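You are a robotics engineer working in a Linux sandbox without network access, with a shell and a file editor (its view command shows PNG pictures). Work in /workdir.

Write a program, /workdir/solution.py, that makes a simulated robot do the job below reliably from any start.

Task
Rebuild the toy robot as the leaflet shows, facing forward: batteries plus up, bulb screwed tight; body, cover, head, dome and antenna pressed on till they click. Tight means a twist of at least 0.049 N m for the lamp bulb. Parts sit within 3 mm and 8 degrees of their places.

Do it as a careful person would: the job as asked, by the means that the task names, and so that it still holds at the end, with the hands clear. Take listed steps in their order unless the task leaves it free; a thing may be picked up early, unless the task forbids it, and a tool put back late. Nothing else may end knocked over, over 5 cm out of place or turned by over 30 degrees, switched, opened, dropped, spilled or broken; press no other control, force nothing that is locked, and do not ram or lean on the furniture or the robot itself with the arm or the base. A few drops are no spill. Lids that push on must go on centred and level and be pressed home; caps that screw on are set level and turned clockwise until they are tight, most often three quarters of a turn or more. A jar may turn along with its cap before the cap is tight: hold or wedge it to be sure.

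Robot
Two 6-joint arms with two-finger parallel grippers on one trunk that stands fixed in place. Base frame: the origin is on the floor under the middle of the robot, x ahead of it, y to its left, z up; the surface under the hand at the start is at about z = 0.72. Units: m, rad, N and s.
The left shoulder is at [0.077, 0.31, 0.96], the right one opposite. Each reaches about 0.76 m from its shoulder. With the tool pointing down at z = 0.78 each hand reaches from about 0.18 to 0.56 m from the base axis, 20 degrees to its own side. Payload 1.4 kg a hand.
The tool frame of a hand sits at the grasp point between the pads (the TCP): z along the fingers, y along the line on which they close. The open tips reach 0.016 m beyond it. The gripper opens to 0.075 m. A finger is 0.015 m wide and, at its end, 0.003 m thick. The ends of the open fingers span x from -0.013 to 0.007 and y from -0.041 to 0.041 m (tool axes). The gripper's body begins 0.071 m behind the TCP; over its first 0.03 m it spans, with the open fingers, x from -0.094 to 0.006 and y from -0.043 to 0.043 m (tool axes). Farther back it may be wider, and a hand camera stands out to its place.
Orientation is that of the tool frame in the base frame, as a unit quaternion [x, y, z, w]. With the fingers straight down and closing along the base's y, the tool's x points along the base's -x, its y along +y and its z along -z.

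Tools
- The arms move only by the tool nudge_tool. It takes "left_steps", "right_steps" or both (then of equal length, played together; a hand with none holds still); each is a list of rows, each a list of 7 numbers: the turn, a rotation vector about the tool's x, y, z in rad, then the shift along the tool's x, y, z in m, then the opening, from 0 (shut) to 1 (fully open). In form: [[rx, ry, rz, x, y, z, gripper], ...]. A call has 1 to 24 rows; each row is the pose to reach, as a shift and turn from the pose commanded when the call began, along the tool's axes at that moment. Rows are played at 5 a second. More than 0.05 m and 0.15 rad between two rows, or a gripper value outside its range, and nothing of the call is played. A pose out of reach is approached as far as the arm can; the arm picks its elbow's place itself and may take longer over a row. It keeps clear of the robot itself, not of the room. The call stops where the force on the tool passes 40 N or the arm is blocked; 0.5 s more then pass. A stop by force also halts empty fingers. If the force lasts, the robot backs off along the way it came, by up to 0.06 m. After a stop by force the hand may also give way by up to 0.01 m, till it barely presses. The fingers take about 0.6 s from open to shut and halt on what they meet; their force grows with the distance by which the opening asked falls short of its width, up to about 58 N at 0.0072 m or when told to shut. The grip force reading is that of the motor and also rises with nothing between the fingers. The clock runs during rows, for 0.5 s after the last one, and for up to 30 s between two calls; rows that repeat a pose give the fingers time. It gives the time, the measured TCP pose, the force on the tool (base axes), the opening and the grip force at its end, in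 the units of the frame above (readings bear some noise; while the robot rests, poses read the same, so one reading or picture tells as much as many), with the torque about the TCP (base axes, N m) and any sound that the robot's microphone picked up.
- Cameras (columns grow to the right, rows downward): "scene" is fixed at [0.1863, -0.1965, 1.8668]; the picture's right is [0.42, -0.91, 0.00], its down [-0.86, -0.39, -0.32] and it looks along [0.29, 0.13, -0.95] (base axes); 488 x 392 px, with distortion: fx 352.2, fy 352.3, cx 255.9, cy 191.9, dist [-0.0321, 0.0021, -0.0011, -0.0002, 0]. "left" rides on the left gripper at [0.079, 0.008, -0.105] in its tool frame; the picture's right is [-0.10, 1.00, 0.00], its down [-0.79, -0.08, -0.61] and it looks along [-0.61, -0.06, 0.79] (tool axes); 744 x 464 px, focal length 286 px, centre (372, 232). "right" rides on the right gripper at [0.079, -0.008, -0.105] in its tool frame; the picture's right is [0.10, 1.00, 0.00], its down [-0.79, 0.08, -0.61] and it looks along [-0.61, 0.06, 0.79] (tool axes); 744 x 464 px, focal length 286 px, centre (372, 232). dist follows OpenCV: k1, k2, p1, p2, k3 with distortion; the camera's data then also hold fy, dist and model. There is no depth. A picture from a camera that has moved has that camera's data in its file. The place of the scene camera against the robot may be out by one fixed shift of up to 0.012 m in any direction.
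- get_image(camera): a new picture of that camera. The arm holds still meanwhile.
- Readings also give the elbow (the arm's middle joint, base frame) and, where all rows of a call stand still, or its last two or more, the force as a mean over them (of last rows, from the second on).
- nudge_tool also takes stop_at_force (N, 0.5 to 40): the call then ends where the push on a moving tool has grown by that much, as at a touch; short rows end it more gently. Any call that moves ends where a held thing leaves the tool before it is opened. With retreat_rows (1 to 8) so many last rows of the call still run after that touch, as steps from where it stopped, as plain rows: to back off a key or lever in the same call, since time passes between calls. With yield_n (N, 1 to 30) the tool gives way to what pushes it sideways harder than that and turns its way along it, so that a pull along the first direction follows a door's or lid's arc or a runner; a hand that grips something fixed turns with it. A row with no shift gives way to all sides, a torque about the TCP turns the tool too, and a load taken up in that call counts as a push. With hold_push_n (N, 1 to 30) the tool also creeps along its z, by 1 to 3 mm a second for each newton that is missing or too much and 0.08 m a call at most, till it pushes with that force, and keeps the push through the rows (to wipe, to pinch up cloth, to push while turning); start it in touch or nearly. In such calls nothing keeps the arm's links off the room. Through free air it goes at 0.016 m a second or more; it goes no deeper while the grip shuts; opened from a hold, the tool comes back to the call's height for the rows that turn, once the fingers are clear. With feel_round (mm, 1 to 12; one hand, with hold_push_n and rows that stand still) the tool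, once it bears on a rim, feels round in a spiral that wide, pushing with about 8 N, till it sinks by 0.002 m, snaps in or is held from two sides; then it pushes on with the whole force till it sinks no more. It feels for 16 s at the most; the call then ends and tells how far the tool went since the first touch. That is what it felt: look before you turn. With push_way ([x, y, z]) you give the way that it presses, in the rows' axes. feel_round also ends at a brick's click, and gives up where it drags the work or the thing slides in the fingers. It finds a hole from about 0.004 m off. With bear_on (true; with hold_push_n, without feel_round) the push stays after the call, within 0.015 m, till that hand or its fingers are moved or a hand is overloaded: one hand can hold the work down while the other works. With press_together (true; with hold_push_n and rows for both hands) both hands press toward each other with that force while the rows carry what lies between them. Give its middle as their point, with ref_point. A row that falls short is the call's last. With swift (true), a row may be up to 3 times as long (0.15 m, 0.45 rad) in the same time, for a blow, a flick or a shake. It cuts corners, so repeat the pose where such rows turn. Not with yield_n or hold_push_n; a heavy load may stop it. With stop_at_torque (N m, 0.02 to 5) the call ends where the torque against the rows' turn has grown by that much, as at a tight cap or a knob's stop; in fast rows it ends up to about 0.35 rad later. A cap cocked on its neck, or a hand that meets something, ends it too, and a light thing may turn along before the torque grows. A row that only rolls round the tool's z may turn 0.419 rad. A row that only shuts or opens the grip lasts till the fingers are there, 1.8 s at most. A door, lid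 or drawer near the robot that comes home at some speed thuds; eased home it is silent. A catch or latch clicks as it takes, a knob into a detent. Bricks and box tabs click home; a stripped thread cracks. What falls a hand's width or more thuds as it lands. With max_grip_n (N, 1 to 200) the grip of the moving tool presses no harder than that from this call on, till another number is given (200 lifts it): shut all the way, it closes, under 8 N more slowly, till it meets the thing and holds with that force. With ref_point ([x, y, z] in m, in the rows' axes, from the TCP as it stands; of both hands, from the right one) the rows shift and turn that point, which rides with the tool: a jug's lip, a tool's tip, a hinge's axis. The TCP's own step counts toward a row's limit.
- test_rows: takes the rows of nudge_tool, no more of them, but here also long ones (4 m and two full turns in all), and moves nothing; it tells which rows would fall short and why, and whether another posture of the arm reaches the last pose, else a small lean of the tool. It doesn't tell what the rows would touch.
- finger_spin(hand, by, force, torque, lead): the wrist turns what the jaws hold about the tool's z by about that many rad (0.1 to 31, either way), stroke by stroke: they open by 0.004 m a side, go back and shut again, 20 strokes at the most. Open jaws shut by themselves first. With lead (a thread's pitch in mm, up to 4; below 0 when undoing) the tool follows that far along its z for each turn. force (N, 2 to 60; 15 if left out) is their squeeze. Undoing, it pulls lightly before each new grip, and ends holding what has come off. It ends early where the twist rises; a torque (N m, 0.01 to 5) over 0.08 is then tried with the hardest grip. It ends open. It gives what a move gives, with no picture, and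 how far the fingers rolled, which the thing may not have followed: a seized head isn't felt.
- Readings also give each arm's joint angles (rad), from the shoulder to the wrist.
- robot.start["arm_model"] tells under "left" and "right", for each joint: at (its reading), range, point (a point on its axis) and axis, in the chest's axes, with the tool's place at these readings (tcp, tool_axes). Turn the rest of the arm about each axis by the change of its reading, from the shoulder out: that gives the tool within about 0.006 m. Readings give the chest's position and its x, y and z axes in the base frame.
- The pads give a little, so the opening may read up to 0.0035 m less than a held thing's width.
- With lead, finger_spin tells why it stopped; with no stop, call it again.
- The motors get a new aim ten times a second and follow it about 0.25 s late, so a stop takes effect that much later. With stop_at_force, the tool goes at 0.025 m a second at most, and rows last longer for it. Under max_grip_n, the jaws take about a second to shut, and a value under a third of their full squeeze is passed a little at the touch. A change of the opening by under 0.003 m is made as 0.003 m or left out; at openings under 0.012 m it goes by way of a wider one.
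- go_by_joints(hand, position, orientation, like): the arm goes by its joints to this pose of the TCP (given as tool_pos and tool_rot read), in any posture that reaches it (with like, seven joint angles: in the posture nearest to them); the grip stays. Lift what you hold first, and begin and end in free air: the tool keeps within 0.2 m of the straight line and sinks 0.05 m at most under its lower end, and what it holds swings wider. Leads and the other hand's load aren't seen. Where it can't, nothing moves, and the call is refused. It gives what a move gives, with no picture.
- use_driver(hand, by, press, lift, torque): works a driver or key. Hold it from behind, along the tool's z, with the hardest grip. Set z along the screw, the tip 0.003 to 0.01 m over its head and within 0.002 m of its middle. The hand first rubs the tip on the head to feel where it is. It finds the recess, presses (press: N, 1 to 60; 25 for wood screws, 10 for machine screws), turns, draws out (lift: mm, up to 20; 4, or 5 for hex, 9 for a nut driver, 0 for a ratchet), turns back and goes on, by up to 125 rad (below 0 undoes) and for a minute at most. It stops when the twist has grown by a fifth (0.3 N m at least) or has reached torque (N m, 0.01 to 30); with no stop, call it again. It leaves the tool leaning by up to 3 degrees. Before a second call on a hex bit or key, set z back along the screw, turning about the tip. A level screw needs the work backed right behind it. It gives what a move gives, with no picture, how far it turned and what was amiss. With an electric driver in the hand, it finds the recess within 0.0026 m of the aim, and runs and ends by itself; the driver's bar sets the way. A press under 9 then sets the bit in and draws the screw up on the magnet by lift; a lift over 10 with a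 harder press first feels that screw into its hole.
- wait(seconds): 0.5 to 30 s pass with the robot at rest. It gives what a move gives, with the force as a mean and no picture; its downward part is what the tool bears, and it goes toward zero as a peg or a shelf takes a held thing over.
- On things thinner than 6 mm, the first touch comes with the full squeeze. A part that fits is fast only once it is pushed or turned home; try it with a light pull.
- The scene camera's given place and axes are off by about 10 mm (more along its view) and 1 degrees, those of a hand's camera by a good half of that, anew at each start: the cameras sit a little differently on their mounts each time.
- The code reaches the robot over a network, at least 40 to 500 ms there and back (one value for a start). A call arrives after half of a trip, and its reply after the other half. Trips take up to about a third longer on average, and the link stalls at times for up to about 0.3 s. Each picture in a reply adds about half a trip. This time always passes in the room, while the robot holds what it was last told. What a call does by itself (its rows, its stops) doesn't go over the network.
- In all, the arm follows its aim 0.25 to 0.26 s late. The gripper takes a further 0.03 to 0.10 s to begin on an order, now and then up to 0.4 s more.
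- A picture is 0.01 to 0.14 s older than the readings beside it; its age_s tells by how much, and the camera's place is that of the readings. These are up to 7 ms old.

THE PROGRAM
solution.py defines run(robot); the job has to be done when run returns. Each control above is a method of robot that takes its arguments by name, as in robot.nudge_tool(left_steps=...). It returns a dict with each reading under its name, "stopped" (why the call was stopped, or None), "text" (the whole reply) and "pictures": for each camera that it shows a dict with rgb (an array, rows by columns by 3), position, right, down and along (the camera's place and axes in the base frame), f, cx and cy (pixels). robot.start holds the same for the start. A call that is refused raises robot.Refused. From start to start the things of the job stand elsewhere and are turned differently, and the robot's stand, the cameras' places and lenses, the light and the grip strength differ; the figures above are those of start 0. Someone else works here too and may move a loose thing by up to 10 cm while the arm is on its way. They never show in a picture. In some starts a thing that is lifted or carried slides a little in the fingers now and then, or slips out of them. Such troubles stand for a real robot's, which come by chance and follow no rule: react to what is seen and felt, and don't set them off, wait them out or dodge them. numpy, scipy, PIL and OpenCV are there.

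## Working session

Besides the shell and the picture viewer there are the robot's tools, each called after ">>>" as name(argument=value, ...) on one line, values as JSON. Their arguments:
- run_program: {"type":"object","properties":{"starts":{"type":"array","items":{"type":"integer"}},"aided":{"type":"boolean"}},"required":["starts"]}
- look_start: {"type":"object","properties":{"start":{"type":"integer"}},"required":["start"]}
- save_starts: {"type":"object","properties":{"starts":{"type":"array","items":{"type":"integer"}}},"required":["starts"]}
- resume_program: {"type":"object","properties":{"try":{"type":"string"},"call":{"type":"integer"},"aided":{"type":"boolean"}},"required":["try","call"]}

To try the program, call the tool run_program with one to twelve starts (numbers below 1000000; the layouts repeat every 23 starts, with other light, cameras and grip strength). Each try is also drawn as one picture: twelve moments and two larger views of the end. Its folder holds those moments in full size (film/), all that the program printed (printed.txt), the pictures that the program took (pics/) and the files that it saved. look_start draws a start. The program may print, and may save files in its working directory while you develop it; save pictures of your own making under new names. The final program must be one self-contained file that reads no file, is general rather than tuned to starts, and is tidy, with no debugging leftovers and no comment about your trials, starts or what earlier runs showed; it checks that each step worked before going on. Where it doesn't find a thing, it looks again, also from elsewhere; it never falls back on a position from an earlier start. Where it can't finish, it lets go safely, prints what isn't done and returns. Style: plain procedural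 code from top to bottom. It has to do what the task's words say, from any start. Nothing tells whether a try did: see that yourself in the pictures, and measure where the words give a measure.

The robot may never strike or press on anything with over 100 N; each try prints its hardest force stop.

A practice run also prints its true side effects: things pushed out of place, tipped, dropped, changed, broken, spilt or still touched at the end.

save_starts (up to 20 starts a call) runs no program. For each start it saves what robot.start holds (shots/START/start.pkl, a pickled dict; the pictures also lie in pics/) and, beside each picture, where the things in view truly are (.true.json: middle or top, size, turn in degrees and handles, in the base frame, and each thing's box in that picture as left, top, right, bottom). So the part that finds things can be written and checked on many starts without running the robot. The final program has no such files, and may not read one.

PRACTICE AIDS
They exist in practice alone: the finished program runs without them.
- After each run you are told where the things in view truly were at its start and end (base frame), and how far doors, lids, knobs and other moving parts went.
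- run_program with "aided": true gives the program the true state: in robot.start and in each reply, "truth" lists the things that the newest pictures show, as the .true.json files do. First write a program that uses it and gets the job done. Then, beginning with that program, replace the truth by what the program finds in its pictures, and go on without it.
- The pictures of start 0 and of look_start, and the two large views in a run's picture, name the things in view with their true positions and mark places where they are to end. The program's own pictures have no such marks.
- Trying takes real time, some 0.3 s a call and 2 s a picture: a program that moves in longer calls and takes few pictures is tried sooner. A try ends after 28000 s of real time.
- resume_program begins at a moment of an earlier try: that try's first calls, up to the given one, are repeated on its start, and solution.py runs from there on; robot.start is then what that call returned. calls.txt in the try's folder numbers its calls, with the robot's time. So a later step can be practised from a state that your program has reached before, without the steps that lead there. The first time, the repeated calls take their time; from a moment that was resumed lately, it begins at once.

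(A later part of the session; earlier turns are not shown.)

```bash
cd /workdir && cat src/h_plan.py
```

```text
# ---------------------------------------------------------------- Choosing grips, and stops on the table to change them

Z = 2
WORK = shift([0.32, -0.04, TABLE]) @ turn(2, -135 * DEG)  # where both hands reach the whole toy
STEPS = [  # the leaflet: a kind of part, what it goes on, its place there (mm) and its turn (degrees)
    ('base', 'room', (0, 0, 0), 0), ('leg', 'base', (20, 0, 30), 0), ('leg', 'base', (-20, 0, 30), 0), ('body', 'base', (0, 0, 80), 0),
    ('battery', 'body', (18, 5.3, 32.5), 0), ('battery', 'body', (-18, 5.3, 32.5), 0), ('panel', 'body', (0, -20.6, 22.5), 0),
    ('cover', 'body', (0, 0, 70), 0), ('arm', 'cover', (51.1, 0, -44), 0), ('arm', 'cover', (-51.1, 0, -44), 180),
    ('head', 'cover', (0, 0, 20), 0), ('bulb', 'head', (0, 0, 32), 0), ('dome', 'head', (0, 0, 40), 0), ('antenna', 'dome', (0, 0, 31), 0)]
ENTRY = dict(base=0, leg=64, body=14, battery=37.5, panel=47.5, cover=5, arm=16, head=10, bulb=8, dome=3, antenna=8)  # mm over the seat: first touch
IN = dict(leg=61.5, body=11.5, battery=35.2, panel=45.2, cover=3.4, arm=13.9, head=8.8, bulb=5.8, dome=2.4, antenna=6.2)  # and: its foot is in
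LET_GO = dict(leg=(0, 12, 24, 36), battery=(0, 8, 16), panel=(0, 8, 16))  # mm over the seat, for parts that slide home by themselves
CLICKS = ('body', 'cover', 'head', 'dome', 'antenna')
GRIPS = dict(  # the axis along which the jaws close, the width, a cost, and points for the pads' middle (mm)
    base=[(X, 48, 0, [(0, 0, 76)]), (X, 8, 0.7, [(20, 0, 76), (-20, 0, 76)]), (Y, 8, 1.5, [(20, 0, 76), (-20, 0, 76)])],
    leg=[(X, 26, 0, [(0, 0, 25), (0, 0, 37)]), (Y, 30, 0, [(0, 0, 25), (0, 0, 37)]), (Z, 50, 0.5, [(0, 0, 25)])],
    body=[(Y, 52.6, 0, [(x, 0, z) for x in (-30, 30) for z in (35, 52)]), (Z, 70, 0.5, [(0, 8, 35)]),
          (Z, 70, 0.8, [(x, 16, 35) for x in (-19, 0, 19)])],
    battery=[(X, 14.2, 0, [(0, 0, 38)]), (X, 14.2, 0.2, [(0, 0, 26)])],
    panel=[(Y, 4, 0, [(0, 0, 52)]), (X, 48.8, 0.6, [(0, 0, 50), (0, 0, 32)])],
    cover=[(Y, 52.4, 0, [(0, 0, 12)]), (X, 12, 0.6, [(0, 0, 25)]), (Y, 12, 0.6, [(0, 0, 25)]), (Y, 24, 2, [(-51, 0, 12), (51, 0, 12)])],
    arm=[(Y, 18, 0, [(9, 0, 70), (21, 0, 70)]), (X, 40, 0.4, [(11, 0, 70)]), (Y, 15, 0.6, [(22.3, 0, 50)])],
    head=[(Y, 44, 0, [(0, 0, 22)]), (X, 56, 0.5, [(0, 0, 21.7)])],
    bulb=[(X, 14.6, 0, [(0, 0, 18)]), (Z, 29, 1, [(0, 0, 14.5)])],
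    dome=[(X, 39.6, 0, [(0, 0, 14)]), (X, 13.6, 0.3, [(0, 0, 35)])],
    antenna=[(X, 11.6, 0, [(0, 0, 13.5)]), (X, 3.6, 1, [(0, 0, 28)]), (Z, 48, 2, [(0, 0, 24)])])
PADS = [(-1, 2, 0), (-1, 9, 0.2), (-1, 11.5, 0.5), (3, 12, 0.8), (-4.5, 12, 0.8)]  # where that point lies on the pads (x, z), and a cost
SLIM = ('leg', 'battery', 'panel', 'cover', 'arm', 'bulb', 'antenna')  # kinds that may be held at the very tips
RESTS = dict(  # the ways in which a kind may be put down
    base=[UP], leg=[UP, (X, 90), (Y, 90)], body=[UP, (Y, 90), (Y, -90), (X, 90)], battery=[UP], panel=[], cover=[UP], arm=[(X, 90), (X, -90)],
    head=[UP, (X, 90), (X, -90), (X, 180)], bulb=[(X, 90)], dome=[UP, (X, 90)], antenna=[(X, 90)])
SPOTS = [(0.33, 0.13), (0.33, -0.21), (0.33, 0.21), (0.32, -0.33), (0.41, 0.2), (0.40, -0.27), (0.33, -0.44), (0.41, 0.08), (0.48, -0.07)]
LIFT, PICK = 0.03, 2.5


def seat_of(step):
    """A step's place in the frame of what it goes on."""
    kind, _, place, angle = step
    return WORK if kind == 'base' else shift(np.multiply(place, MM)) @ turn(2, angle * DEG)


def hover_of(kind):
    """Where a part waits, in the frame of its seat."""
    return shift([0.008 * (kind == 'arm'), 0, ENTRY[kind] * MM + dict(dome=0.03, base=0.02, cover=0.02).get(kind, 0.012)])


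def symmetries(kind):
    """The turns that leave a thing the same."""
    if kind == 'leg':
        return np.array([rise(0.025) @ turn(0, a) @ turn(2, b) @ rise(-0.025) for a in (0, np.pi) for b in (0, np.pi)])
    return turn(2, np.arange(0, 360, 15 if kind in ROUND else 360) * DEG)


def opening_for(width):
    return min(width + 7 * MM, 75 * MM)


@functools.cache
def grips_of(kind):
    """The poses of the tool on a thing, in its frame, and their widths and costs."""
    grips = []
    for axis, width, cost, points in GRIPS[kind]:
        closing = [turn(2, -np.pi / 2), np.eye(4), turn(0, np.pi / 2)][axis]
        for point, flip, (x, z, more) in itertools.product(points, (0, np.pi), PADS[:5 if kind in SLIM else 2]):
            tools = shift(np.multiply(point, MM)) @ closing @ turn(1, np.arange(48) * 7.5 * DEG) @ turn(2, flip) @ shift([-x * MM, 0, -z * MM])
            gaps = [gap_to(model_of(kind), np.eye(4), placed(tools @ rise(-back), gripper_balls(round(opening))))
                    for back, opening in zip((0, 0.012, 0.025, 0.04), [width + 3] + [opening_for(width * MM) / MM] * 3)]
            grips += [(T, width * MM, cost + more) for T in tools[np.min(gaps, 0) > 0.3 * MM]]
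    return [np.array(column) for column in zip(*grips)]


def costs_at(name, places, grips, widths, moves):
    """For each place (a set of equal poses of the thing), hand and grip: the cost of holding it there, and the best of the poses.

    The hand must be free to draw back, and to make the given moves in the room's frame.
    """
    cost = np.full(places.shape[:2] + (2, len(grips)), np.inf, np.float32)
    backs = back_of(kind_of(name), grips)
    for k, poses in enumerate(places):
        tools = poses[:, None] @ grips
        lean = np.arccos(np.clip(-tools[..., 2, 2], -1, 1))
        low = (tools[..., 2, :] @ np.array([[0.088, 0, -0.116, 1], [-0.084, 0, -0.06, 1]]).T - [0.025, 0.009]).min(-1) < TABLE
        index = np.argwhere(~low & (lean < 96 * DEG))
        tools, lean = tools[tuple(index.T)], lean[tuple(index.T)]
        for h, hand in enumerate(SIDE):
            some = np.flatnonzero(leeway(backward(hand, tools)) > -0.02)
            stages = np.stack([tools[some], tools[some] @ rise(-backs[index[some, 1]])] + [move @ tools[some] for move in moves], 1)
            q = joints_for(hand, stages)
            room = leeway(q).min(1)
            shunned = sum((travel_of(q[:, 0], failed) < 0.07 for other, failed in now['failed'] if other == hand), np.zeros(len(q)))
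            for width in np.unique(widths[index[some[room > 0.05], 1]]):
                few = np.flatnonzero((room > 0.05) & (widths[index[some, 1]] == width))
                balls = gripper_balls(round(opening_for(width) / MM))
                gap = gap_to_room(np.concatenate([placed(stages[few, 0], balls), arm_balls(hand, q[few, 0])], 1), [name])
                few, gap = few[gap > 1 * MM], gap[gap > 1 * MM]
                if len(few):
                    gap = np.minimum(gap, gap_to_room(placed(stages[few, 1:], balls[::2]), [name]).min(1) - 1 * MM)
                    pose_index, grip_index = index[some[few]].T
                    cost[k, pose_index, h, grip_index] = np.where(gap > 1 * MM, 0, np.inf) + 0.6 * (lean[some[few]] / (45 * DEG)) ** 2 \
                        + 1.5 * ramp(gap, 7 * MM, 1 * MM) ** 2 + ramp(room[few], 0.25, 0.05) ** 2 + shunned[few] ** 2
    return cost.min(1), cost.argmin(1)


def rests_for(name, most):
    """Sets of equal poses in which a thing could be put down on the free part of the table."""
    kind, places = kind_of(name), []
    reach = np.hypot(*np.ptp(shape(name)['corners'], axis=0)[[0, 2]]) / 2
    spots = [(x, y) for x, y in SPOTS if gap_to_room(np.array([[x + a, y + b, TABLE + 0.021, 0] for a in (-reach, 0, reach) for b in (-reach, 0, reach)]),
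             [name]) > 0.02 and np.hypot(x - WORK[0, 3], y - WORK[1, 3]) > 0.1 + reach]
    for (x, y), way in itertools.product(spots[:most], RESTS[kind]):
        equal = symmetries(kind) if way == UP or kind not in ROUND else np.array([np.eye(4)] * 23 + [turn(2, np.pi)])
        places += [shift([x, y, TABLE]) @ heading @ lying(kind, way) @ equal for heading in headings(kind, way, 22.5)]
    return np.array(places)


def grip_cost(name, other=None, move=np.eye(4)):
    """How hard a thing is to take as it lies, or would be if it or another thing were moved so."""
    (grips, widths, extra), moved = grips_of(kind_of(name)), frames[other or name]
    before, moved['pose'] = moved['pose'], move @ moved['pose']
    cost = costs_at(name, (where(name) @ symmetries(kind_of(name)))[None], grips, widths, [rise(LIFT)])[0] + extra
    moved['pose'] = before
    return cost.min()


def easiest(name, grips, width, moves, extra=0):
    """The cost, the hand and the grip, of those given, that suit a thing best where it stands."""
    cost = costs_at(name, where(name)[None, None], grips, np.full(len(grips), width), moves)[0][0] + extra
    h, g = np.unravel_index(cost.argmin(), cost.shape)
    return cost[h, g], list(SIDE)[h], grips[g]


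def lies_on(foam, name):
    return (np.abs(apply(inv(where(foam)), middle_of(name))[:2]) < [0.1, 0.095]).all()


def slide_of(name, point, way, length):
    """The move that a thing on the table makes when it is pushed at a point."""
    move, middle, gyration = np.eye(4), middle_of(name), 0.52 * shape(name)['radius']
    for _ in range(8):
        arm = move[:3, :3] @ (point - middle) * [1, 1, 0]
        pace = (gyration ** 2 * way + arm * (arm @ way)) / (gyration ** 2 + arm @ arm) * length / 8
        move = shift(apply(move, middle) + pace) @ turn(2, np.cross(arm, pace)[2] / gyration ** 2) @ shift(-apply(move, middle)) @ move
    return move


def shoves_of(name):
    """The pushes with shut fingers that a thing on the table allows: cost, hand, the tool's first pose, way, travel and the thing's move."""
    corners = apply(where(name), shape(name)['corners'])
    low, high = corners[:, 2].min(), corners[:, 2].max()
    height = TABLE + 0.007 if name in FOAMS else max(TABLE + 0.007, 0.6 * low + 0.4 * high)
    ring = np.c_[cv2.boxPoints(cv2.minAreaRect(np.float32(corners[:, :2] / MM))) * MM, np.full(4, height)]
    tools = turn(2, np.arange(12) * 30 * DEG)[:, None, None] @ turn(1, np.pi - np.array([0, 20, 35, 48, 60]) * DEG)[:, None] \
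        @ turn(2, np.arange(4) * 90 * DEG) @ shift(-TIPS_END)
    balls = placed(where(name), thing_balls(name))
    neighbours = [other for other in known() if other != name and gap_to(shape(other), where(other), balls) < AMPLE and not (
        (other in FOAMS and low > TABLE + 0.008) or (name in FOAMS and lies_on(name, other)))]
    shares, lengths = ([0.35, 0.5, 0.65], [0.022]) if name in FOAMS else ([0.14, 0.5, 0.86], [0.02, 0.04])
    for (a, b), share, length in itertools.product(zip(ring, np.roll(ring, 1, 0)), shares, lengths):
        point, way = a + share * (b - a), unit(ring.mean(0) - (a + b) / 2)
        move, starts = slide_of(name, point, way, length), shift(point - 0.012 * way) @ tools.reshape(-1, 4, 4)
        gaps = gap_to(shape(name), where(name), placed(starts, gripper_balls(0)))
        starts, gaps = starts[gaps > 4 * MM], gaps[gaps > 4 * MM]
        blocked = any(gap_to(shape(other), where(other), placed(move, balls)) < min(gap_to(shape(other), where(other), balls), 0.004) - 0.003
                      for other in neighbours)
        strays = np.linalg.norm(apply(move, middle_of(name)) - middle_of(name) + frames[name].get('shoved', 0)) > 0.04
        if len(starts) and not blocked and not (name in FOAMS and strays):
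            cost, hand, grip = easiest(name, inv(where(name)) @ starts, -7 * MM, [shift(way * (length + 0.008))])
            yield cost, hand, where(name) @ grip, way, length + gap_to(shape(name), where(name), placed(where(name) @ grip, gripper_balls(0))), move


def way_out(name):
    """The best way to a thing that is hard to grip: another part to set aside, or a thing and a push for it. None if nothing helps."""
    near = [other for other in riding('room') if other != name and 'step' not in frames[other]
            and np.linalg.norm(middle_of(other) - middle_of(name)) < 0.13 + shape(other)['radius']]
    ways = [(grip_cost(name) - 0.5, None)]
    for other in near:
        if grip_cost(name, other, rise(1.0)) < ways[0][0] - 0.5:
            if other in FOAMS:
                ways += [(grip_cost(name, other, shove[5]) + 0.4 * shove[0], (other, shove)) for shove in shoves_of(other) if shove[0] < np.inf]
            elif RESTS[kind_of(other)]:
                ways += [(grip_cost(name, other, rise(1.0)) + 0.4 * grip_cost(other), (other, None))]
    for shove in shoves_of(name):
        if shove[0] < np.inf:
            balls = placed(rise(0.02) @ shove[5] @ where(name), thing_balls(name))
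            far = min(np.linalg.norm(apply(shove[5], middle_of(name)) - shoulder(hand)) for hand in SIDE)
            ways += [(min(grip_cost(name, name, shove[5]), 30 * far - 50 * gap_to_room(balls, [name])) + 0.4 * shove[0] + 1, (name, shove))]
    return min(ways, key=lambda way: way[0])[1]


def plan(name, step):
    """The next move toward a step's seat (with no step: out of the way), or None if there is none.

    It gives the cost, the hand, the grip and its width, and the pose in which to leave the thing: either on the table or over its seat.
    """
    kind, holder = kind_of(name), frames[name]['on']
    grips, widths, extra = grips_of(kind)
    extra = np.tile(extra, (2, 1))
    if holder in SIDE:
        grips, widths = np.r_[grips, [inv(frames[name]['pose'])]], np.r_[widths, frames[name]['width']]
        extra = np.c_[extra, [np.inf, np.inf]]
        start, turned = np.full(extra.shape, np.inf), np.zeros(extra.shape, int)
        start[list(SIDE).index(holder), -1] = 0
    else:
        start, turned = (a[0] for a in costs_at(name, (where(name) @ symmetries(kind))[None], grips, widths, [rise(LIFT)]))
        start = start + extra
    if start.min() == np.inf:
        return None
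    value, targets = np.full(start.shape, np.inf), np.zeros(start.shape + (4, 4))
    if step:
        seat, heights = where(step[1]) @ seat_of(step), np.multiply(LET_GO.get(kind, [0]), MM)
        for height in heights:
            places = seat @ rise(height) @ symmetries(kind)
            cost, best = (a[0] for a in costs_at(name, places[None], grips, widths, [seat @ hover_of(kind) @ rise(-height) @ inv(seat)]))
            cost = cost + 20 * height + 1.2 * (kind in CLICKS) * ((places[best] @ grips)[..., 2, 2] > -np.cos(32 * DEG))
            targets[cost < value], value = places[best][cost < value], np.minimum(cost, value)
    direct = value
    places = rests_for(name, 5) if (start + value).min() > PICK + 2 else []
    if len(places):
        cost, best = costs_at(name, places, grips, widths, [rise(LIFT)])
        onward = np.zeros(len(places))
        for _ in range(3 if step else 0):
            onward = PICK + (cost + extra + value).min((1, 2))
            value = np.minimum(value, (cost + onward[:, None, None]).min(0))
        via = cost + onward[:, None, None]
        value, stop = np.minimum(direct, via.min(0)), via.argmin(0)
        targets[value < direct] = places[stop, np.take_along_axis(best, stop[None], 0)[0]][value < direct]
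    h, g = np.unravel_index(np.argmin(start + value), start.shape)
    if start[h, g] + value[h, g] < np.inf:
        return dict(cost=start[h, g] + value[h, g], hand=list(SIDE)[h], grip=grips[g], width=widths[g], turn=symmetries(kind)[turned[h, g]],
                    target=targets[h, g], last=value[h, g] == direct[h, g])
```

```bash
cd /workdir && cat src/i_skills.py
```

```text
# ---------------------------------------------------------------- Picking up and putting down

SQUEEZE = dict(base=45, body=40, cover=40, head=40, bulb=15, dome=20)  # N; 25 for the rest


def hands_for(point):
    """The hands in the order in which they suit for a look at a place."""
    return sorted(SIDE, key=lambda hand: bool(riding(hand)) - SIDE[hand] * point[1])


def look_at(points, distance, tilt, across=None):
    """Looks at a place with the hand that can, and gives that hand."""
    for hand in hands_for(points.mean(0)):
        with contextlib.suppress(RuntimeError):
            aim_camera(hand, points, distance, tilt, across)
            look(hand)
            return hand
    raise RuntimeError('no camera has a view of the place')


def doubt_of(name, frame='room'):
    """How far (m) a thing's outer points may be from where they are thought to be."""
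    A = adjoint(shift(-shape(name)['middle'])) @ relative(frame, name)[1]
    variance = np.diag(A @ now['P'] @ A.T)
    return np.sqrt(variance[3:].sum() + variance[:2 if kind_of(name) in ROUND else 3].sum() * shape(name)['radius'] ** 2)


def landmarks(name):
    return apply(where(name), shape(name)['middle'] + 1.1 * (thing_balls(name)[:60:4, :3] - shape(name)['middle']))


def line_of_sight(hand, point):
    return (point - where(hand + ' camera')[:3, 3]) * [1, 1, 0]


def inspect(name):
    """Looks at a loose thing from close by, and from other sides if that leaves a doubt. Tells whether it was there."""
    across = None
    for _ in range(3):
        hand = look_at(landmarks(name), 0.125 + shape(name)['radius'], 40, across)
        if trust_in(name) < 0.55:
            return False
        if not frames[name].get('rivals') and doubt_of(name, hand) < 2.5 * MM and trust_in(name) > 0.7:
            break
        across = line_of_sight(hand, middle_of(name))
    return True


def widest_opening(name, tool, width):
    """As wide an opening as there is room for round a thing."""
    for opening in np.minimum(width + np.array([18, 12]) * MM, 75 * MM):
        balls = placed(np.array([tool, tool @ rise(-0.015)]), gripper_balls(round(opening / MM)))
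        balls[..., 2] = np.maximum(balls[..., 2], TABLE + 0.006 + balls[..., 3])
        if gap_to_room(balls, [name]).min() > 2.5 * MM:
            return opening
    return opening_for(width)


def watch(hand, name):
    """Looks at a thing that the hand is about to touch, and at its neighbours. It must be where it was."""
    before = where(name)
    near = [other for other in known() if other != name and np.linalg.norm(middle_of(other) - middle_of(name)) < 0.13]
    if look(hand, [name] + near)[name] and frames[name]['misses'] and 'step' not in frames[name]:
        raise RuntimeError(f'the {kind_of(name)} is not where it was')
    moved = np.linalg.norm(apply(before, shape(name)['corners']) - apply(where(name), shape(name)['corners']), axis=1).max()
    if moved > 0.012 + 0.05 * shape(name)['radius']:
        raise RuntimeError(f'the {kind_of(name)} has moved')


def surround(name, hand, grip, width):
    """Gets the open jaws round a thing. Where they have little room, they try a little to either side too."""
    kind, opening = kind_of(name), widest_opening(name, where(name) @ grip, width)
    now['trying'] = [(hand, joints_for(hand, where(name) @ grip))]
    go(hand, joints_for(hand, where(name) @ grip @ rise(-back_of(kind, grip))), opening)
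    watch(hand, name)
    slack, depth = (opening - width) / 2 / MM, depth_of(kind, grip)
    for aside in (0, 1.3, -1.3)[:3 if slack < 5 else 1]:
        before = grip @ shift([0, aside * MM, -depth - 0.003])
        bring(hand, where(name) @ before, TIPS, 3, 0.45 * slack, 2)
        if slack < 5:
            watch(hand, name)
            bring(hand, where(name) @ before, TIPS, 2.5, 0.3 * slack, 3)
            bring(hand, where(name) @ before @ rise(min(depth, 0.005)), TIPS, 2.5, 0.45 * slack, 2)
        glide(hand, where(name) @ grip, 0.004)
        if np.linalg.norm(miss_of(hand, where(name) @ grip, TIPS)[3:]) < 0.007:
            return bring(hand, where(name) @ grip, TIPS, 4, [2, 2, 1.2 if kind in SLIM else 2.5], 2)
        glide(hand, where(name) @ grip @ rise(-depth - 0.012), 0.005)
        touch(name, 3)
        watch(hand, name)
    raise RuntimeError(f'the fingers did not get round the {kind}')


def touch(name, amount):
    """A thing, or the toy that it is on, may have moved by about so many mm and degrees."""
    mover, moved, _ = might_move(name)
    loosen(mover, moved * (amount / 5) ** 2)


def take_hold(name, hand, grip, width):
    """Shuts the jaws on a thing."""
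    surround(name, hand, grip, width)
    opening = arms[hand]['opening']
    set_jaws(hand, 0, max_grip_n=SQUEEZE.get(kind_of(name), 25))
    if not -min(4.5 * MM, 0.75 * width) < arms[hand]['width'] - width < 2.5 * MM:
        set_jaws(hand, opening)
        frames[name]['resting'] = False
        disturb(name, 15, 6)
        raise RuntimeError(f'the jaws did not shut squarely on the {kind_of(name)}')
    disturb(name, 3, 1.5)
    move_onto(hand, name)
    frames[name].update(width=arms[hand]['width'], resting=False, fumbles=0)
    assume(hand, name, inv(grip), apply(grip, TIPS), [1, 1e3, 1.5], [1e3, 0.3, 1e3])


def has_slipped(name):
    return arms[frames[name]['on']]['width'] < max(frames[name]['width'] - 3.5 * MM, 0.4 * frames[name]['width'])


def check_hold(name):
    """Measures afresh how a thing sits in the jaws, for it may have slid."""
    if has_slipped(name):
        raise RuntimeError(f'the {kind_of(name)} has slipped from the jaws')
    before = frames[name]['pose']
    loosen(name, play_in_jaws(name, 2, 1.3))
    score = look(frames[name]['on'], [name])[name]
    if angle_of(inv(before) @ frames[name]['pose']) > 35 * DEG:
        raise RuntimeError(f'the {kind_of(name)} sits another way round in the jaws')
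    return score


def pick(name, move):
    hand = move['hand']
    frames[name]['fumbles'] += 1
    relabel(name, move['turn'])
    frames[name]['rivals'] = [(inv(move['turn']) @ S @ move['turn'], lag) for S, lag in frames[name].get('rivals') or []]
    take_hold(name, hand, move['grip'], move['width'])
    glide(hand, rise(max(LIFT, frames[name].pop('lift', 0))) @ where(hand), 0.005)
    check_hold(name)


def let_go(name, parent='room'):
    """Opens the jaws and draws the hand back."""
    hand = frames[name]['on']
    move_onto(parent, name)
    open_up(hand, name, frames[name]['width'])


def open_up(hand, name, width):
    relax(hand)
    set_jaws(hand, min(widest_opening(name, where(hand), width + 1 * MM), width + 13 * MM))
    disturb(name, 3, 1.5)
    draw_back(hand, back_of(kind_of(name), inv(where(name)) @ where(hand)))


def draw_back(hand, back=0.035):
    """Takes the hand back along its fingers, or as near to that as it can go."""
    tool = where(hand)
    for T in (tool @ rise(-back), rise(0.4 * back) @ tool @ rise(-0.6 * back), rise(back) @ tool):
        if leeway(joints_for(hand, T)) > 0:
            return glide(hand, T, 0.006)


def put_down(name, target):
    hand = frames[name]['on']
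    now['trying'] = [(hand, joints_for(hand, target @ inv(frames[name]['pose'])))]
    go(hand, joints_for(hand, rise(0.022) @ target @ inv(frames[name]['pose'])))
    check_hold(name)
    glide(hand, rise(-0.002) @ target @ inv(frames[name]['pose']), 0.004)
    let_go(name)
    look(hand)


def shove(name, hand, start, way, travel, move):
    """Pushes a thing along the table with the shut fingers."""
    grip = inv(where(name)) @ start
    now['trying'] = [(hand, joints_for(hand, start))]
    go(hand, joints_for(hand, start @ rise(-back_of(kind_of(name), grip))), 0)
    watch(hand, name)
    start = where(name) @ grip
    bring(hand, start, TIPS_END, 4, 1.8, 2)
    push_along(hand, shift(way * (travel + 2 * MM)) @ start, way)
    share = np.clip(miss_of(hand, start, TIPS_END)[3:] @ -way / travel, 0, 1)
    middle = middle_of(name)
    move = shift(middle) @ twist(share * untwist(shift(-middle) @ move @ shift(middle))) @ shift(-middle)
    frames[name]['shoved'] = frames[name].get('shoved', 0) + apply(move, middle) - middle
    for other in [name] + [other for other in riding('room') if name in FOAMS and other != name and lies_on(name, other)]:
        frames[other].update(pose=move @ frames[other]['pose'], resting=False, fumbles=0)
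        disturb(other, [2, 2, 7], [7, 7, 2])
    glide(hand, shift(-0.008 * way) @ where(hand), 0.005)
    draw_back(hand, 0.05)
    look(hand)
    inspect(name)


# ---------------------------------------------------------------- Putting parts in and making them fast

ASIDES = [[(0, 0)] * 3, [(0, 0), (0.7, 0), (-0.7, 0), (0, 0.7), (0, -0.7)], [(0, 0), (1, 1), (-1, -1), (1, -1), (-1, 1)]]  # mm


def foot_of(kind):
    """The point of a part that meets its seat first."""
    return np.array([0, 0, 0.064 - ENTRY['arm'] * MM if kind == 'arm' else 0])


def off_seat(name, step):
    """The turn (rad) and the shift of its foot (m) by which a part is off its seat, in the seat's axes."""
    T, foot = inv(seat_of(step)) @ relative(step[1], name)[0], foot_of(step[0])
    tilt = np.r_[np.cross([0, 0, 1], T[:3, 2])[:2], 0] if step[0] in ROUND and T[2, 2] > 0 else untwist(T)[:3]
    return np.r_[tilt, apply(T, foot) - foot]


def look_at_toy(name, step):
    """Both cameras look at the toy and a part for it, first the one that did not bring the part."""
    toy = [other for other in known() if frames[other].get('home')]
    touch('base', 0.25)
    if frames[name]['on'] in SIDE:
        if has_slipped(name):
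            raise RuntimeError(f'the {step[0]} has slipped from the jaws')
        loosen(name, play_in_jaws(name, 0.3, 0.15))
    scores = [look(hand, toy + [name]) for hand in (OTHER[now['worker']], now['worker'])]
    seen = [score[other] for score in scores for other in toy if score[other] and kind_of(other) in ('base', 'body', 'cover', 'head')]
    if 0 < max(seen, default=0) < 0.45:
        frames['base']['lost'] = True
        raise RuntimeError('the toy is not where it was')
    return max(score[name] for score in scores)


def line_up(name, step, height, aside=(0, 0)):
    """Brings a part just over its seat, where a dip of the shoulder will lead it in."""
    hand, kind, off = frames[name]['on'], step[0], off_seat(name, step)
    if np.linalg.norm(off[:3]) > 35 * DEG or np.linalg.norm(off[3:5]) > 0.035:
        raise RuntimeError(f'the {kind} is far from its seat')
    point = apply(frames[name]['pose'], foot_of(kind))
    slant = point_rates(hand, point)[3:, 1]
    over = slant / slant[2] * height + np.array([*aside, ENTRY[kind]]) * MM
    fine, tries = (1.0, 3) if height > 3 * MM else (0.5 if kind in ('leg', 'body', 'head') else 0.3, 4)
    bring(hand, shift(over) @ where(step[1]) @ seat_of(step) @ inv(frames[name]['pose']), point,
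          [1.3, 1.3, 6 if kind in ROUND else 0.6 if kind in ('panel', 'cover') else 1.2], [fine, fine, 1.3], tries)


def lead_in(name, step, asides):
    """Gets a part's foot into its seat, trying round about if it lands on the rim. Tells whether it is in."""
    hand, kind, entry = frames[name]['on'], step[0], ENTRY[step[0]] * MM
    line_up(name, step, 4 * MM)
    look_at_toy(name, step)
    for aside in asides:
        line_up(name, step, 2.2 * MM, aside)
        point = apply(frames[name]['pose'], foot_of(kind))
        dip(hand, point, off_seat(name, step)[5] - entry + min(entry, 5 * MM) + 1 * MM)
        look_at_toy(name, step)
        if entry - 3 * MM < off_seat(name, step)[5] < entry + 1.5 * MM:
            press(hand, point, 3.0 if where(hand)[2, 2] < -0.8 else 2.0, 0.6)
            relax(hand)
            look_at_toy(name, step)
        height = off_seat(name, step)[5]
        if height < IN[kind] * MM or height > entry + 3 * MM:
            return height < entry
        dip(hand, point, height - entry - 2.2 * MM)
    return False


def press_home(hand, point):
    """Presses harder and harder till there is a click."""
    for force in (6, 11, 15, 18, 21, 24, 27, 30):
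        if not now['clicks']:
            press(hand, point, force, 0.5 * (force > 20))
    relax(hand)


def lower_in(name, step, height):
    """Takes a part that has entered down its seat. Tells whether it may be let go."""
    hand, kind = frames[name]['on'], step[0]
    point, upright = apply(frames[name]['pose'], foot_of(kind)), where(hand)[2, 2] < -np.cos(32 * DEG)
    if kind in CLICKS and upright:
        press_home(hand, point)
        return now['clicks'] > 0
    for _ in range(2):
        glide(hand, where(step[1]) @ seat_of(step) @ rise(height - 1 * MM) @ inv(frames[name]['pose']), 0.003)
        look_at_toy(name, step)
        if off_seat(name, step)[5] < height + (8 if kind in LET_GO else 4.6) * MM:
            break
        press(hand, point, 3.0 if upright else 2.0, 0.6)
        relax(hand)
    return True


def put_in(name, step, target):
    """Puts a held part into its seat while the other camera watches, from another side after each failure."""
    hand, kind, seat = frames[name]['on'], step[0], where(step[1]) @ seat_of(step)
    height = apply(inv(seat) @ target, shape(name)['middle'])[2] - shape(name)['middle'][2]
    relabel(name, inv(target) @ seat @ rise(height))
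    frames[name]['rivals'] = [] if kind == 'leg' else frames[name]['rivals']
    tools = np.array([seat @ hover_of(kind), seat @ rise(height)]) @ inv(frames[name]['pose'])
    now.update(trying=[(hand, joints_for(hand, tools[1]))], worker=hand, clicks=0)
    go(hand, joints_for(hand, tools[0]))
    check_hold(name)
    mouth = apply(seat, foot_of(kind)) + [0, 0, ENTRY[kind] * MM]
    ring = mouth + [(x, y, z) for x, y in ((0.012, 0), (-0.012, 0), (0, 0.012), (0, -0.012)) for z in (0.002, 0.014)]
    beside = list(joints_for(hand, np.array([*tools, tools[1] @ rise(-back_of(kind, inv(frames[name]['pose'])))])))
    if arms[OTHER[hand]]['opening'] > 0.01:
        set_jaws(OTHER[hand], 0.004)
    for watcher, asides in zip([hand, OTHER[hand], OTHER[hand]], ASIDES):
        aim_camera(OTHER[hand], ring, 0.14, 60, line_of_sight(watcher, mouth), beside)
        loosen(name, play_in_jaws(name, 1.5, 1.5))
        look_at_toy(name, step)
        if lead_in(name, step, asides) and lower_in(name, step, height):
            break
        glide(hand, rise(hover_of(kind)[2, 3] - off_seat(name, step)[5]) @ where(hand), 0.004)
        touch(step[1], 1.5)
        disturb(step[1], [0.1, 0.1, 1], [0.4, 0.4, 0.1])
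        look_at_toy(name, step)
    else:
        raise RuntimeError(f'the {kind} does not go in')
    frames[name].update(step=step, presses=0)
    let_go(name, step[1])
    if kind in LET_GO:
        frames[name]['pose'] = seat_of(step)
        disturb(name, 0.5, [0.3, 0.3, 4 + 0.4 * height / MM])


def press_on_top(name, step):
    """Presses a part home with the tips of the shut fingers."""
    leans = np.array([0, 7, -7, 14, -14, 22, -22]) * DEG
    top = dict(body=0.07, head=0.04).get(step[0], shape(name)['corners'][:, 2].max())
    grips = rise(top) @ turn(2, np.arange(0, 360, 15) * DEG)[:, None] @ turn(1, np.pi + leans) @ shift(-TIPS_END)
    cost, hand, grip = easiest(name, grips.reshape(-1, 4, 4), -7 * MM, [rise(0.015)], np.tile(5 * np.abs(leans), 24))
    if cost == np.inf:
        raise RuntimeError(f'no hand can get on top of the {step[0]}')
    now.update(trying=[(hand, joints_for(hand, where(name) @ grip))], worker=hand)
    go(hand, joints_for(hand, rise(0.015) @ where(name) @ grip), 0)
    watch(hand, name)
    bring(hand, rise(0.004) @ where(name) @ grip, TIPS_END, 3, [0.9, 0.9, 1.5], 3)
    dip(hand, TIPS_END, 7 * MM)
    press_home(hand, TIPS_END)
    glide(hand, rise(0.025) @ where(hand), 0.005)


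def press_by_grip(name, step):
    """Grips a part from above where it stands and presses it home: hard if it has a catch, else lightly."""
    grips, widths, extra = (np.concatenate([column] * len(symmetries(step[0]))) for column in grips_of(step[0]))
    grips = np.repeat(symmetries(step[0]), len(grips_of(step[0])[0]), 0) @ grips
    lean = np.arccos(np.clip(-(where(name) @ grips)[:, 2, 2], -1, 1))
    choices = [(*easiest(name, grips[some], width, [rise(-max(0, off_seat(name, step)[5]))], extra[some] + 3 * lean[some]), width)
               for width in np.unique(widths[lean < 33 * DEG]) for some in [(lean < 33 * DEG) & (widths == width)]]
    cost, hand, grip, width = min(choices, key=lambda choice: choice[0], default=[np.inf] * 4)
    if cost == np.inf:
        raise RuntimeError(f'no hand can grip the {step[0]} from above')
    now['worker'] = hand
    surround(name, hand, grip, width)
    set_jaws(hand, 0, max_grip_n=SQUEEZE.get(step[0], 40))
    point = apply(inv(where(hand)) @ where(name), foot_of(step[0]))
    if step[0] in CLICKS:
        press_home(hand, point)
    else:
        press(hand, point, 6, 0.7)
    open_up(hand, name, width)


def screw_tight(name, step):
    """Turns the bulb clockwise, stroke by stroke, with a grip that slips before it can strip the thread. Tells whether it is tight."""
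    half, width = 0.9, 14.6 * MM
    rolls = where(name) @ turn(2, np.array([-half, half])) @ inv(where(name))
    cost, hand, grip = easiest(name, rise(0.027) @ turn(2, np.arange(0, 360, 15) * DEG) @ DOWN @ shift([1.5 * MM, 0, 0]), width, rolls)
    if cost == np.inf:
        raise RuntimeError('no hand can turn the bulb')
    now['worker'] = hand
    surround(name, hand, turn(2, half) @ grip, width)
    opening, tight = arms[hand]['opening'], False
    for stroke in range(18):
        set_jaws(hand, 0, max_grip_n=9)
        if abs(arms[hand]['width'] - width) < 2.5 * MM:
            axis = shift(apply(where(hand), [apply(inv(where(hand)), middle_of(name))[0], 0, 0.008]))
            turns = [turn(2, -angle) @ rise(-min(2 * angle, 1) * MM) for angle in np.linspace(0, 2 * half, 17)[1:]]
            follow(hand, joints_for(hand, axis @ np.array(turns) @ inv(axis) @ where(hand)))
        set_jaws(hand, opening)
        disturb(name, 0.3, [0.2, 0.2, 0.7])
        follow(hand, joints_for(hand, where(name) @ turn(2, np.linspace(-half, half, 15)[1:]) @ grip))
        look_at_toy(name, step)
        bring(hand, where(name) @ turn(2, half) @ grip, TIPS, 4, [1.2, 1.2, 1.5], 2)
        if off_seat(name, step)[5] < 0.9 * MM or stroke > 9:
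            take_in(now['robot'].finger_spin(hand=hand, by=0.4, force=12, torque=0.07, lead=1.2))
            tight = 'twist' in now['reply']['text']
            ease(hand)
            set_jaws(hand, opening)
            if tight:
                break
            bring(hand, where(name) @ turn(2, half) @ grip, TIPS, 4, [1.2, 1.2, 1.5], 2)
    draw_back(hand)
    return tight
```

```bash
cd /workdir && cat src/j_run.py; cat dev/harness.py dev/mk.sh dev/st.py
```

```text
# ---------------------------------------------------------------- The job

def troubles():
    return RuntimeError, LookupError, np.linalg.LinAlgError, now['robot'].Refused


def survey():
    for hand, swings in (('left', [0, -24]), ('right', [-15, 12])):
        for q in lookouts(hand, swings):
            with contextlib.suppress(RuntimeError):
                go(hand, q, 75 * MM)
                look(hand)
        with contextlib.suppress(RuntimeError):
            go(hand, home(hand))


def sighted(kind):
    """A loose part of a kind that is known and proves to be there, or None. One that has been moved already comes first, then the nearest."""
    for name in sorted(loose(kind), key=lambda name: (-frames[name].get('handled', 0), middle_of(name)[0])):
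        if trust_in(name) and inspect(name):
            return name
    return None


def locate(kind):
    """Finds a loose part: where it was, else round about there, else anywhere on the table."""
    name = sighted(kind)
    places = [middle_of(other) * [1, 1, 0] for other in loose(kind)]
    grid = [np.array([x, y, 0]) for x in (0.28, 0.42, 0.56, 0.69) for y in np.arange(-0.5, 0.4, 0.14)]
    start = places[0] if places else np.array([0.55, 0.2 if kind in ('leg', 'battery', 'panel', 'body') else -0.3, 0])
    for k, place in enumerate(places + sorted(grid, key=lambda place: np.linalg.norm(place - start))):
        if name:
            break
        with contextlib.suppress(RuntimeError):
            look_at(place + [(x, y, TABLE + 0.02) for x in (-0.04, 0.04) for y in (-0.04, 0.04)], 0.25 if k < len(places) else 0.19, 20)
            name = sighted(kind)
    if not name:
        raise LookupError(f'no {kind} is to be seen')
    return name


def make_way(name):
    """Sets a neighbour aside, or gives the thing or its foam a push. Tells whether there was such a thing to do."""
    other, push = way_out(name) or (None, None)
    if push:
        shove(other, *push[1:])
    elif other and inspect(other):
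        move = plan(other, None)
        if move:
            pick(other, move)
            set_aside(other)
    frames[name].update(fumbles=0, handled=1)
    return other is not None


def set_aside(name):
    move = plan(name, None)
    if move is None:
        raise RuntimeError(f'there is no room to put the {kind_of(name)} down')
    put_down(name, move['target'])


def advance(step):
    """Takes a part one move nearer to its seat."""
    kind, held = step[0], riding('left') + riding('right')
    if frames.get('base', {}).get('lost'):
        frames['base'].pop('step', None)
        frames['base']['trust'] = 0
        frames[locate('base')].update(step=STEPS[0], lost=False)
    if held and kind_of(held[0]) != kind:
        return set_aside(held[0])
    name = held[0] if held else locate(kind)
    if not held:
        move = plan(name, step)
        if (move is None or frames[name]['fumbles'] > 1) and make_way(name):
            return
        if move is None:
            raise RuntimeError(f'the {kind} cannot be gripped as it lies')
        pick(name, move)
    frames[name]['handled'] = 1
    move = plan(name, step)
    if move is None:
        set_aside(name)
    elif move['last'] and kind != 'base':
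        put_in(name, step, move['target'])
    else:
        put_down(name, move['target'])
        if move['last']:
            frames[name]['step'] = step


def finish(name, step):
    """Checks a part that has been put in, and presses or screws it if it needs that. Tells whether it is home."""
    kind, frame = step[0], frames[name]
    if kind == 'base':
        off = off_seat(name, step) if inspect(name) else np.ones(6)
        if np.abs(off[:3]).max() > 8 * DEG or np.abs(off[3:]).max() > 0.015:
            del frame['step']
        return 'step' in frame
    score, off = look_at_toy(name, step), off_seat(name, step)
    if (kind in CLICKS and now['clicks']) or (frame.get('tight') and off[5] < 1.8 * MM):
        return True
    if 0 < score < 0.45 or np.abs(off[:3]).max() > 12 * DEG or np.abs(off[3:5]).max() > 4 * MM or off[5] > (ENTRY[kind] + 2) * MM:
        return unseat(name, step)
    if off[5] < 2 * MM and kind not in CLICKS + ('bulb',):
        return True
    frame['presses'] += 1
    if frame['presses'] > 4:
        return unseat(name, step)
    if kind == 'bulb':
        frame['tight'] = screw_tight(name, step)
    else:
        (press_on_top if kind in CLICKS and frame['presses'] % 2 == (kind != 'antenna') else press_by_grip)(name, step)
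        disturb(name, 1, [0.5, 0.5, 2 if kind in CLICKS else 5])
    return False


def unseat(name, step):
    """Counts a part as loose again."""
    frames[name]['lift'] = hover_of(step[0])[2, 3] - off_seat(name, step)[5]
    del frames[name]['step']
    move_onto('room', name)
    raise RuntimeError(f'the {step[0]} is not in its seat')


def make_fast(name, step):
    """From now on the part counts as a piece of the toy."""
    if step[0] != 'base':
        enter(name, step[1], seat_of(step), spread_about(np.eye(4), foot_of(step[0]), [0.4, 0.4, 1.2], [0.35, 0.35, 0.25]))
    frames[name].update(home=True, rivals=[])


def recover():
    """After a mishap: forgets what has left the jaws, and backs the hands off."""
    for hand, arm in arms.items():
        for name in riding(hand):
            if has_slipped(name):
                move_onto('room', name)
                frames[name].update(pose=rise(TABLE + 0.02 - middle_of(name)[2]) @ where(name), trust=0, best=0, misses=1)
        with contextlib.suppress(*troubles()):
            if not riding(hand) and arm['opening'] < arm['width'] - 1.5 * MM:
                set_jaws(hand, arm['width'] + 7 * MM)
            for _ in range(3 if riding(hand) else 1):
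                if gap_at(hand, arm['q'], False) < 0.008:
                    glide(hand, rise(LIFT) @ where(hand), 0.005) if riding(hand) else draw_back(hand)


def do_step(step):
    """Works at one step of the leaflet till it is done, or has failed too often."""
    now['failed'], mishaps = [], 0
    for _ in range(30):
        now['trying'] = []
        try:
            name = next((name for name in known() if frames[name].get('step') == step), None)
            if name is None:
                advance(step)
            elif finish(name, step):
                make_fast(name, step)
                return True
        except troubles() as trouble:
            print(f'Trouble: {trouble}.')
            now['failed'] += now['trying']
            mishaps += 6 if isinstance(trouble, LookupError) else 1
            recover()
            if mishaps > 11:
                break
    return False


def stand_clear():
    """Puts down whatever is held, or else lets it go just over the table, and takes both hands away."""
    for hand in SIDE:
        with contextlib.suppress(*troubles()):
            for name in riding(hand):
                set_aside(name)
        with contextlib.suppress(*troubles()):
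            go(hand, home(hand))
            for name in riding(hand):
                glide(hand, rise(TABLE + 0.002 - placed(where(hand), hand_balls(hand))[:, 2].min()) @ where(hand))
                let_go(name)
                go(hand, home(hand))


def run(robot):
    begin(robot)
    undone = STEPS
    try:
        for hand in SIDE:
            calibrate_camera(hand)
        survey()
        undone = list(itertools.dropwhile(do_step, STEPS))
    except troubles() as trouble:
        print(f'Trouble: {trouble}.')
    stand_clear()
    print('Not done: ' + ', '.join(step[0] for step in undone) + '.' if undone else 'The toy robot is built.')
"""dev harness: logging, checkpoints, overlays.  exec'd after full.py and tools.py.  FIRST/LAST step, RESUME=(folder, step) set before."""
import traceback,builtins,resource
LOG=open('log.txt','w',buffering=1);REC=[];CALLS=[0];TRUTH={};LASTPIC={};DEPTH=[0]
def log(*a): builtins.print(f"[{CALLS[0]} {now['reply'].get('t',0):.0f}s]"+' '*DEPTH[0],*a,file=LOG)
TROUBLES=[]
def print(*a): log('PRINT',*a);TROUBLES.append(1)
def fm(v): return '['+' '.join('%.1f'%x for x in np.r_[np.array(v[:3])/DEG,np.array(v[3:])/MM])+']'
def lean(T): return np.degrees(np.arccos(np.clip(-T[2,2],-1,1)))
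class Proxy:
    def __init__(s,robot): s.robot=robot;s.Refused=robot.Refused;s.start=robot.start
    def __getattr__(s,n):
        def f(**k):
            before={h:(arms[h]['aim'].copy(),arms[h]['q'].copy(),arms[h]['bias'].copy()) for h in arms}
            try: r=getattr(s.robot,n)(**k)
            except s.Refused as e: log('REFUSED',n,e);raise
            CALLS[0]+=1
            if n=='get_image':
                LASTPIC[k['camera']]=r['pictures'][k['camera']]['rgb']
                TRUTH['now']=truth_list(r.get('truth'))
            REC.append((CALLS[0],n,k,{a:b for a,b in r.items() if a not in('pictures','text')},before,WHO[-1]))
            keys=('t:','left_','right_','chest','left joints','right joints')
            extra=[l for l in r['text'].split('\n') if l.strip() and not l.startswith(keys)]
            if extra and n!='get_image': log('TEXT',n,' / '.join(extra)[:400])
            return r
        return f
WHO=['']
def wrap(fname,after=None,before=None):
    f=globals()[fname]
    def g(*a,**k):
        if before: log(fname,before(*a,**k))
        WHO.append(fname);DEPTH[0]+=bool(before)
        try: r=f(*a,**k)
        finally: WHO.pop();DEPTH[0]-=bool(before)
        if after: log(fname+':',after(r,*a,**k))
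        return r
    globals()[fname]=g
def vs_truth(n):
    c=[t for t in TRUTH.get('now',[]) if t[0]==kind_of(n)]
    if not c or n not in frames: return ''
    t=min(c,key=lambda t:np.linalg.norm(t[1]-middle_of(n)));y,tl=yaw_tilt(where(n))
    return f"est {np.round(middle_of(n)*1e3).astype(int).tolist()} y{y:.0f} t{tl:.0f} true {np.round(t[1]*1e3).astype(int).tolist()} y{t[2]:.0f} t{t[3]:.0f}"
_take_view=take_view;LASTVIEW={}
def take_view(h):
    v=_take_view(h);LASTVIEW[h]=dict(f=v['f'],centre=v['centre'],size=v['size']);return v
SNAP={}
def snap(r,h,names=None):
    SNAP[CALLS[0]]=(h,LASTVIEW[h],{n:where(n) for n in known()+['left','right','left camera','right camera']},{x:arms[x]['width'] for x in SIDE},r)
    return f"{h[0]} "+' '.join(f'{n}={v:.2f}' for n,v in r.items() if v)
wrap('look',snap)
wrap('adopt',lambda r,v,h,n,f,*a:f"{n} q{quality(f):.2f} rivals {len(frames[n]['rivals'])} {vs_truth(n)}")
wrap('inspect',lambda r,n:f"{n} {r} doubt {doubt_of(n)*1e3:.1f} rivals {len(frames[n].get('rivals') or [])} {vs_truth(n)}",lambda n:n)
wrap('plan',lambda r,n,*a:r and f"{n} cost {r['cost']:.1f} {r['hand']} w{r['width']*1e3:.0f} lean {lean(where(n)@r['turn']@r['grip']):.0f}>{lean(r['target']@r['grip']):.0f} last {r['last']} to {np.round(r['target'][:3,3],3)} pad {np.round(r['grip'][:3,3]*1e3)}")
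wrap('take_hold',lambda r,n,h,g,w:f"width {arms[h]['width']*1e3:.1f}/{w*1e3:.1f} force {now['reply'][h+'_finger_force']} off {fm(untwist(frames[n]['pose']@g))}",lambda n,*a:n)
_check_hold=check_hold
def check_hold(n):
    T=frames[n]['pose'];r=_check_hold(n);log('check_hold',n,'%.2f'%r,'moved',fm(untwist(shift(-TIPS)@frames[n]['pose']@inv(T)@shift(TIPS))),'w%.1f'%(arms[frames[n]['on']]['width']*1e3),vs_truth(n));return r
wrap('glide',lambda r,h,T,*a,**k:fm(miss_of(h,T,TIPS))+f" F{now['reply'][h+'_ft_force']}")
_bring=bring
def bring(h,T,p,*a):
    m=miss_of(h,T,p);n=CALLS[0];WHO.append('bring');DEPTH[0]+=1
    try: _bring(h,T,p,*a)
    finally: WHO.pop();DEPTH[0]-=1
    if CALLS[0]>n: log('bring',CALLS[0]-n,fm(m),'>',fm(miss_of(h,T,p)))
wrap('inch')
wrap('go');wrap('aim_camera',lambda r,h,p,*a,**k:f"{h} dist {np.linalg.norm(where(h+' camera')[:3,3]-p.mean(0)):.3f} tilt {np.degrees(np.arccos(unit(where(h+' camera')[:3,3]-p.mean(0))[2])):.0f}")
wrap('look_at_toy',lambda r,n,s:f"off {fm(off_seat(n,s))} doubt {doubt_of(n,s[1])*1e3:.2f}")
wrap('dip',lambda r,h,p,d:f"{d*1e3:.1f} z {apply(where(h),p)[2]*1e3:.1f} F{now['reply'][h+'_ft_force']}")
wrap('press',lambda r,h,p,f,*a:f"{f} at {np.round(apply(where(h),p)*1e3,1)} lean {lean(where(h)):.1f} F{now['reply'][h+'_ft_force']}")
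for _n in ('put_down','put_in','let_go'): wrap(_n,lambda r,n,*a:vs_truth(n),lambda n,*a:n)
for _n in ('survey','recover','press_on_top','press_by_grip','stand_clear'): wrap(_n,None,lambda *a:'')
for _n in ('lead_in','lower_in','screw_tight','finish','make_way','locate'): wrap(_n,lambda r,*a:r,lambda *a:'')
wrap('way_out',lambda r,n:r and f"{n} -> {r[0]} "+(f"{r[1][1]} way {np.round(r[1][3],2)} travel {r[1][4]*1e3:.0f} cost {r[1][0]:.1f}" if r[1] else 'aside'))
wrap('shove',lambda r,n,*a:vs_truth(n),lambda n,*a:n+' '+vs_truth(n))
wrap('push_along',lambda r,h,g,w:fm(miss_of(h,g,TIPS_END))+f" F{now['reply'][h+'_ft_force']}")
def save(tag):
    pickle.dump((CALLS[0],{k:v for k,v in now.items() if k not in('robot','reply')},arms,frames,errors),open(f'state_{tag}.pkl','wb'))
def restore(robot,path):
    CALLS[0],n,a,f,e=pickle.load(open(path,'rb'));now.clear();now.update(n,robot=robot,reply=robot.start);arms.update(a);frames.clear();frames.update(f);errors.update(e)
class Enough(Exception): pass
_do_step=do_step;SUMMARY=[]
def do_step(step,*a):
    i=STEPS.index(step)
    if i<FIRST: return True
    if i>LAST: raise Enough
    save(i);log('======== STEP',i,step);c=CALLS[0];t=now['reply']['t'] if 't' in now['reply'] else 0
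    r=_do_step(step,*a);SUMMARY.append(f"{step[0][:3]}{'' if r else '!'}{CALLS[0]-c}{'*'*len(TROUBLES)}");TROUBLES.clear();save(i+1)
    return r
_run=run
def run(robot):
    global begin,calibrate_camera,survey
    try:
        if RESUME:
            keep=survey
            def once(): globals()['survey']=keep
            begin=lambda r:restore(r,RESUME.replace('*',os.getcwd().split('start')[-1]));calibrate_camera=lambda h:None;survey=once
        _run(Proxy(robot))
    except Enough: pass
    except Exception: log(traceback.format_exc());builtins.print(traceback.format_exc()[-300:])
    finally:
        pickle.dump((REC,SNAP),open('rec.pkl','wb'))
        builtins.print(*SUMMARY,'cpu%.0f'%time.process_time(),'mem%d'%(resource.getrusage(0).ru_maxrss/1e3))
# usage: mk.sh FIRST LAST [state file]   -> dev solution.py (frozen copy of the code)
cd /workdir; python build.py; n=$(date +%H%M%S); mkdir -p dev/frozen; cat dev/full.py dev/tools.py dev/harness.py $EXTRA > dev/frozen/$n.py
echo "FIRST,LAST,RESUME=$1,$2,'$3'
exec(compile(open('/workdir/dev/frozen/$n.py').read(),'/workdir/dev/frozen/$n.py','exec'))" > solution.py
python -m py_compile dev/frozen/$n.py
exec(compile(open('/workdir/dev/full.py').read(),'/workdir/dev/full.py','exec'));exec(open('/workdir/dev/tools.py').read())
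import glob
def lean(T): return np.degrees(np.arccos(np.clip(-T[...,2,2],-1,1)))
def load(run,k):
    d=sorted(glob.glob(f'/workdir/runs/*{run}'))[-1]
    c,n,a,f,e=pickle.load(open(f'{d}/state_{k}.pkl','rb'));now.clear();now.update(n,robot=None,reply={});arms.clear();arms.update(a);frames.clear();frames.update(f);errors.update(e);now['failed']=[]
def gaps(balls,skip=()):
    out={n:round(float(np.min(gap_to(shape(n),where(n),balls)))*1e3,1) for n in known() if n not in skip}
    if 'shop' in now: out['shop']=round(float(np.min(gap_to(shape('shop'),now['shop'],balls)))*1e3,1)
    out['table']=round(float((balls[...,2]-balls[...,3]).min()-TABLE)*1e3,1)
    return {k:v for k,v in out.items() if v<29}
def load_at(run,k,call,held=None):
    """state at the start of step k, with arms and things as they were at the last picture before call"""
    load(run,k);d=sorted(glob.glob(f'/workdir/runs/*{run}'))[-1];REC,SNAP=pickle.load(open(d+'/rec.pkl','rb'))
    r=[r for r in REC if r[0]==call+1][0];c=max(k for k in SNAP if k<=call);W=SNAP[c][2]
    for h in SIDE: arms[h].update(aim=r[4][h][0],q=r[4][h][1],width=SNAP[c][3][h],opening=SNAP[c][3][h])
    for n in FOAMS+PARTS:
        if n in W:
            if n not in frames: enter(n,'room',W[n],spread(1,1))
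            if held and n==held[0]: frames[n].update(on=held[1],pose=inv(W[held[1]])@W[n],width=arms[held[1]]['width'])
            else: frames[n]['pose']=inv(where(frames[n]['on']))@W[n]
def why(h,q):
    b=np.concatenate([placed(tool_at(h,q),hand_balls(h)),arm_balls(h,q)],-2);x,z=b[:,0]-b[:,3],b[:,2]-b[:,3]
    return np.round(tool_at(h,q)[:3,3],3),gaps(b,riding(h)),'all %.1f'%(gap_to_room(b,riding(h))*1e3),'arm %.1f'%(gap_to_arm(OTHER[h],arms[OTHER[h]]['q'],b)*1e3)
```

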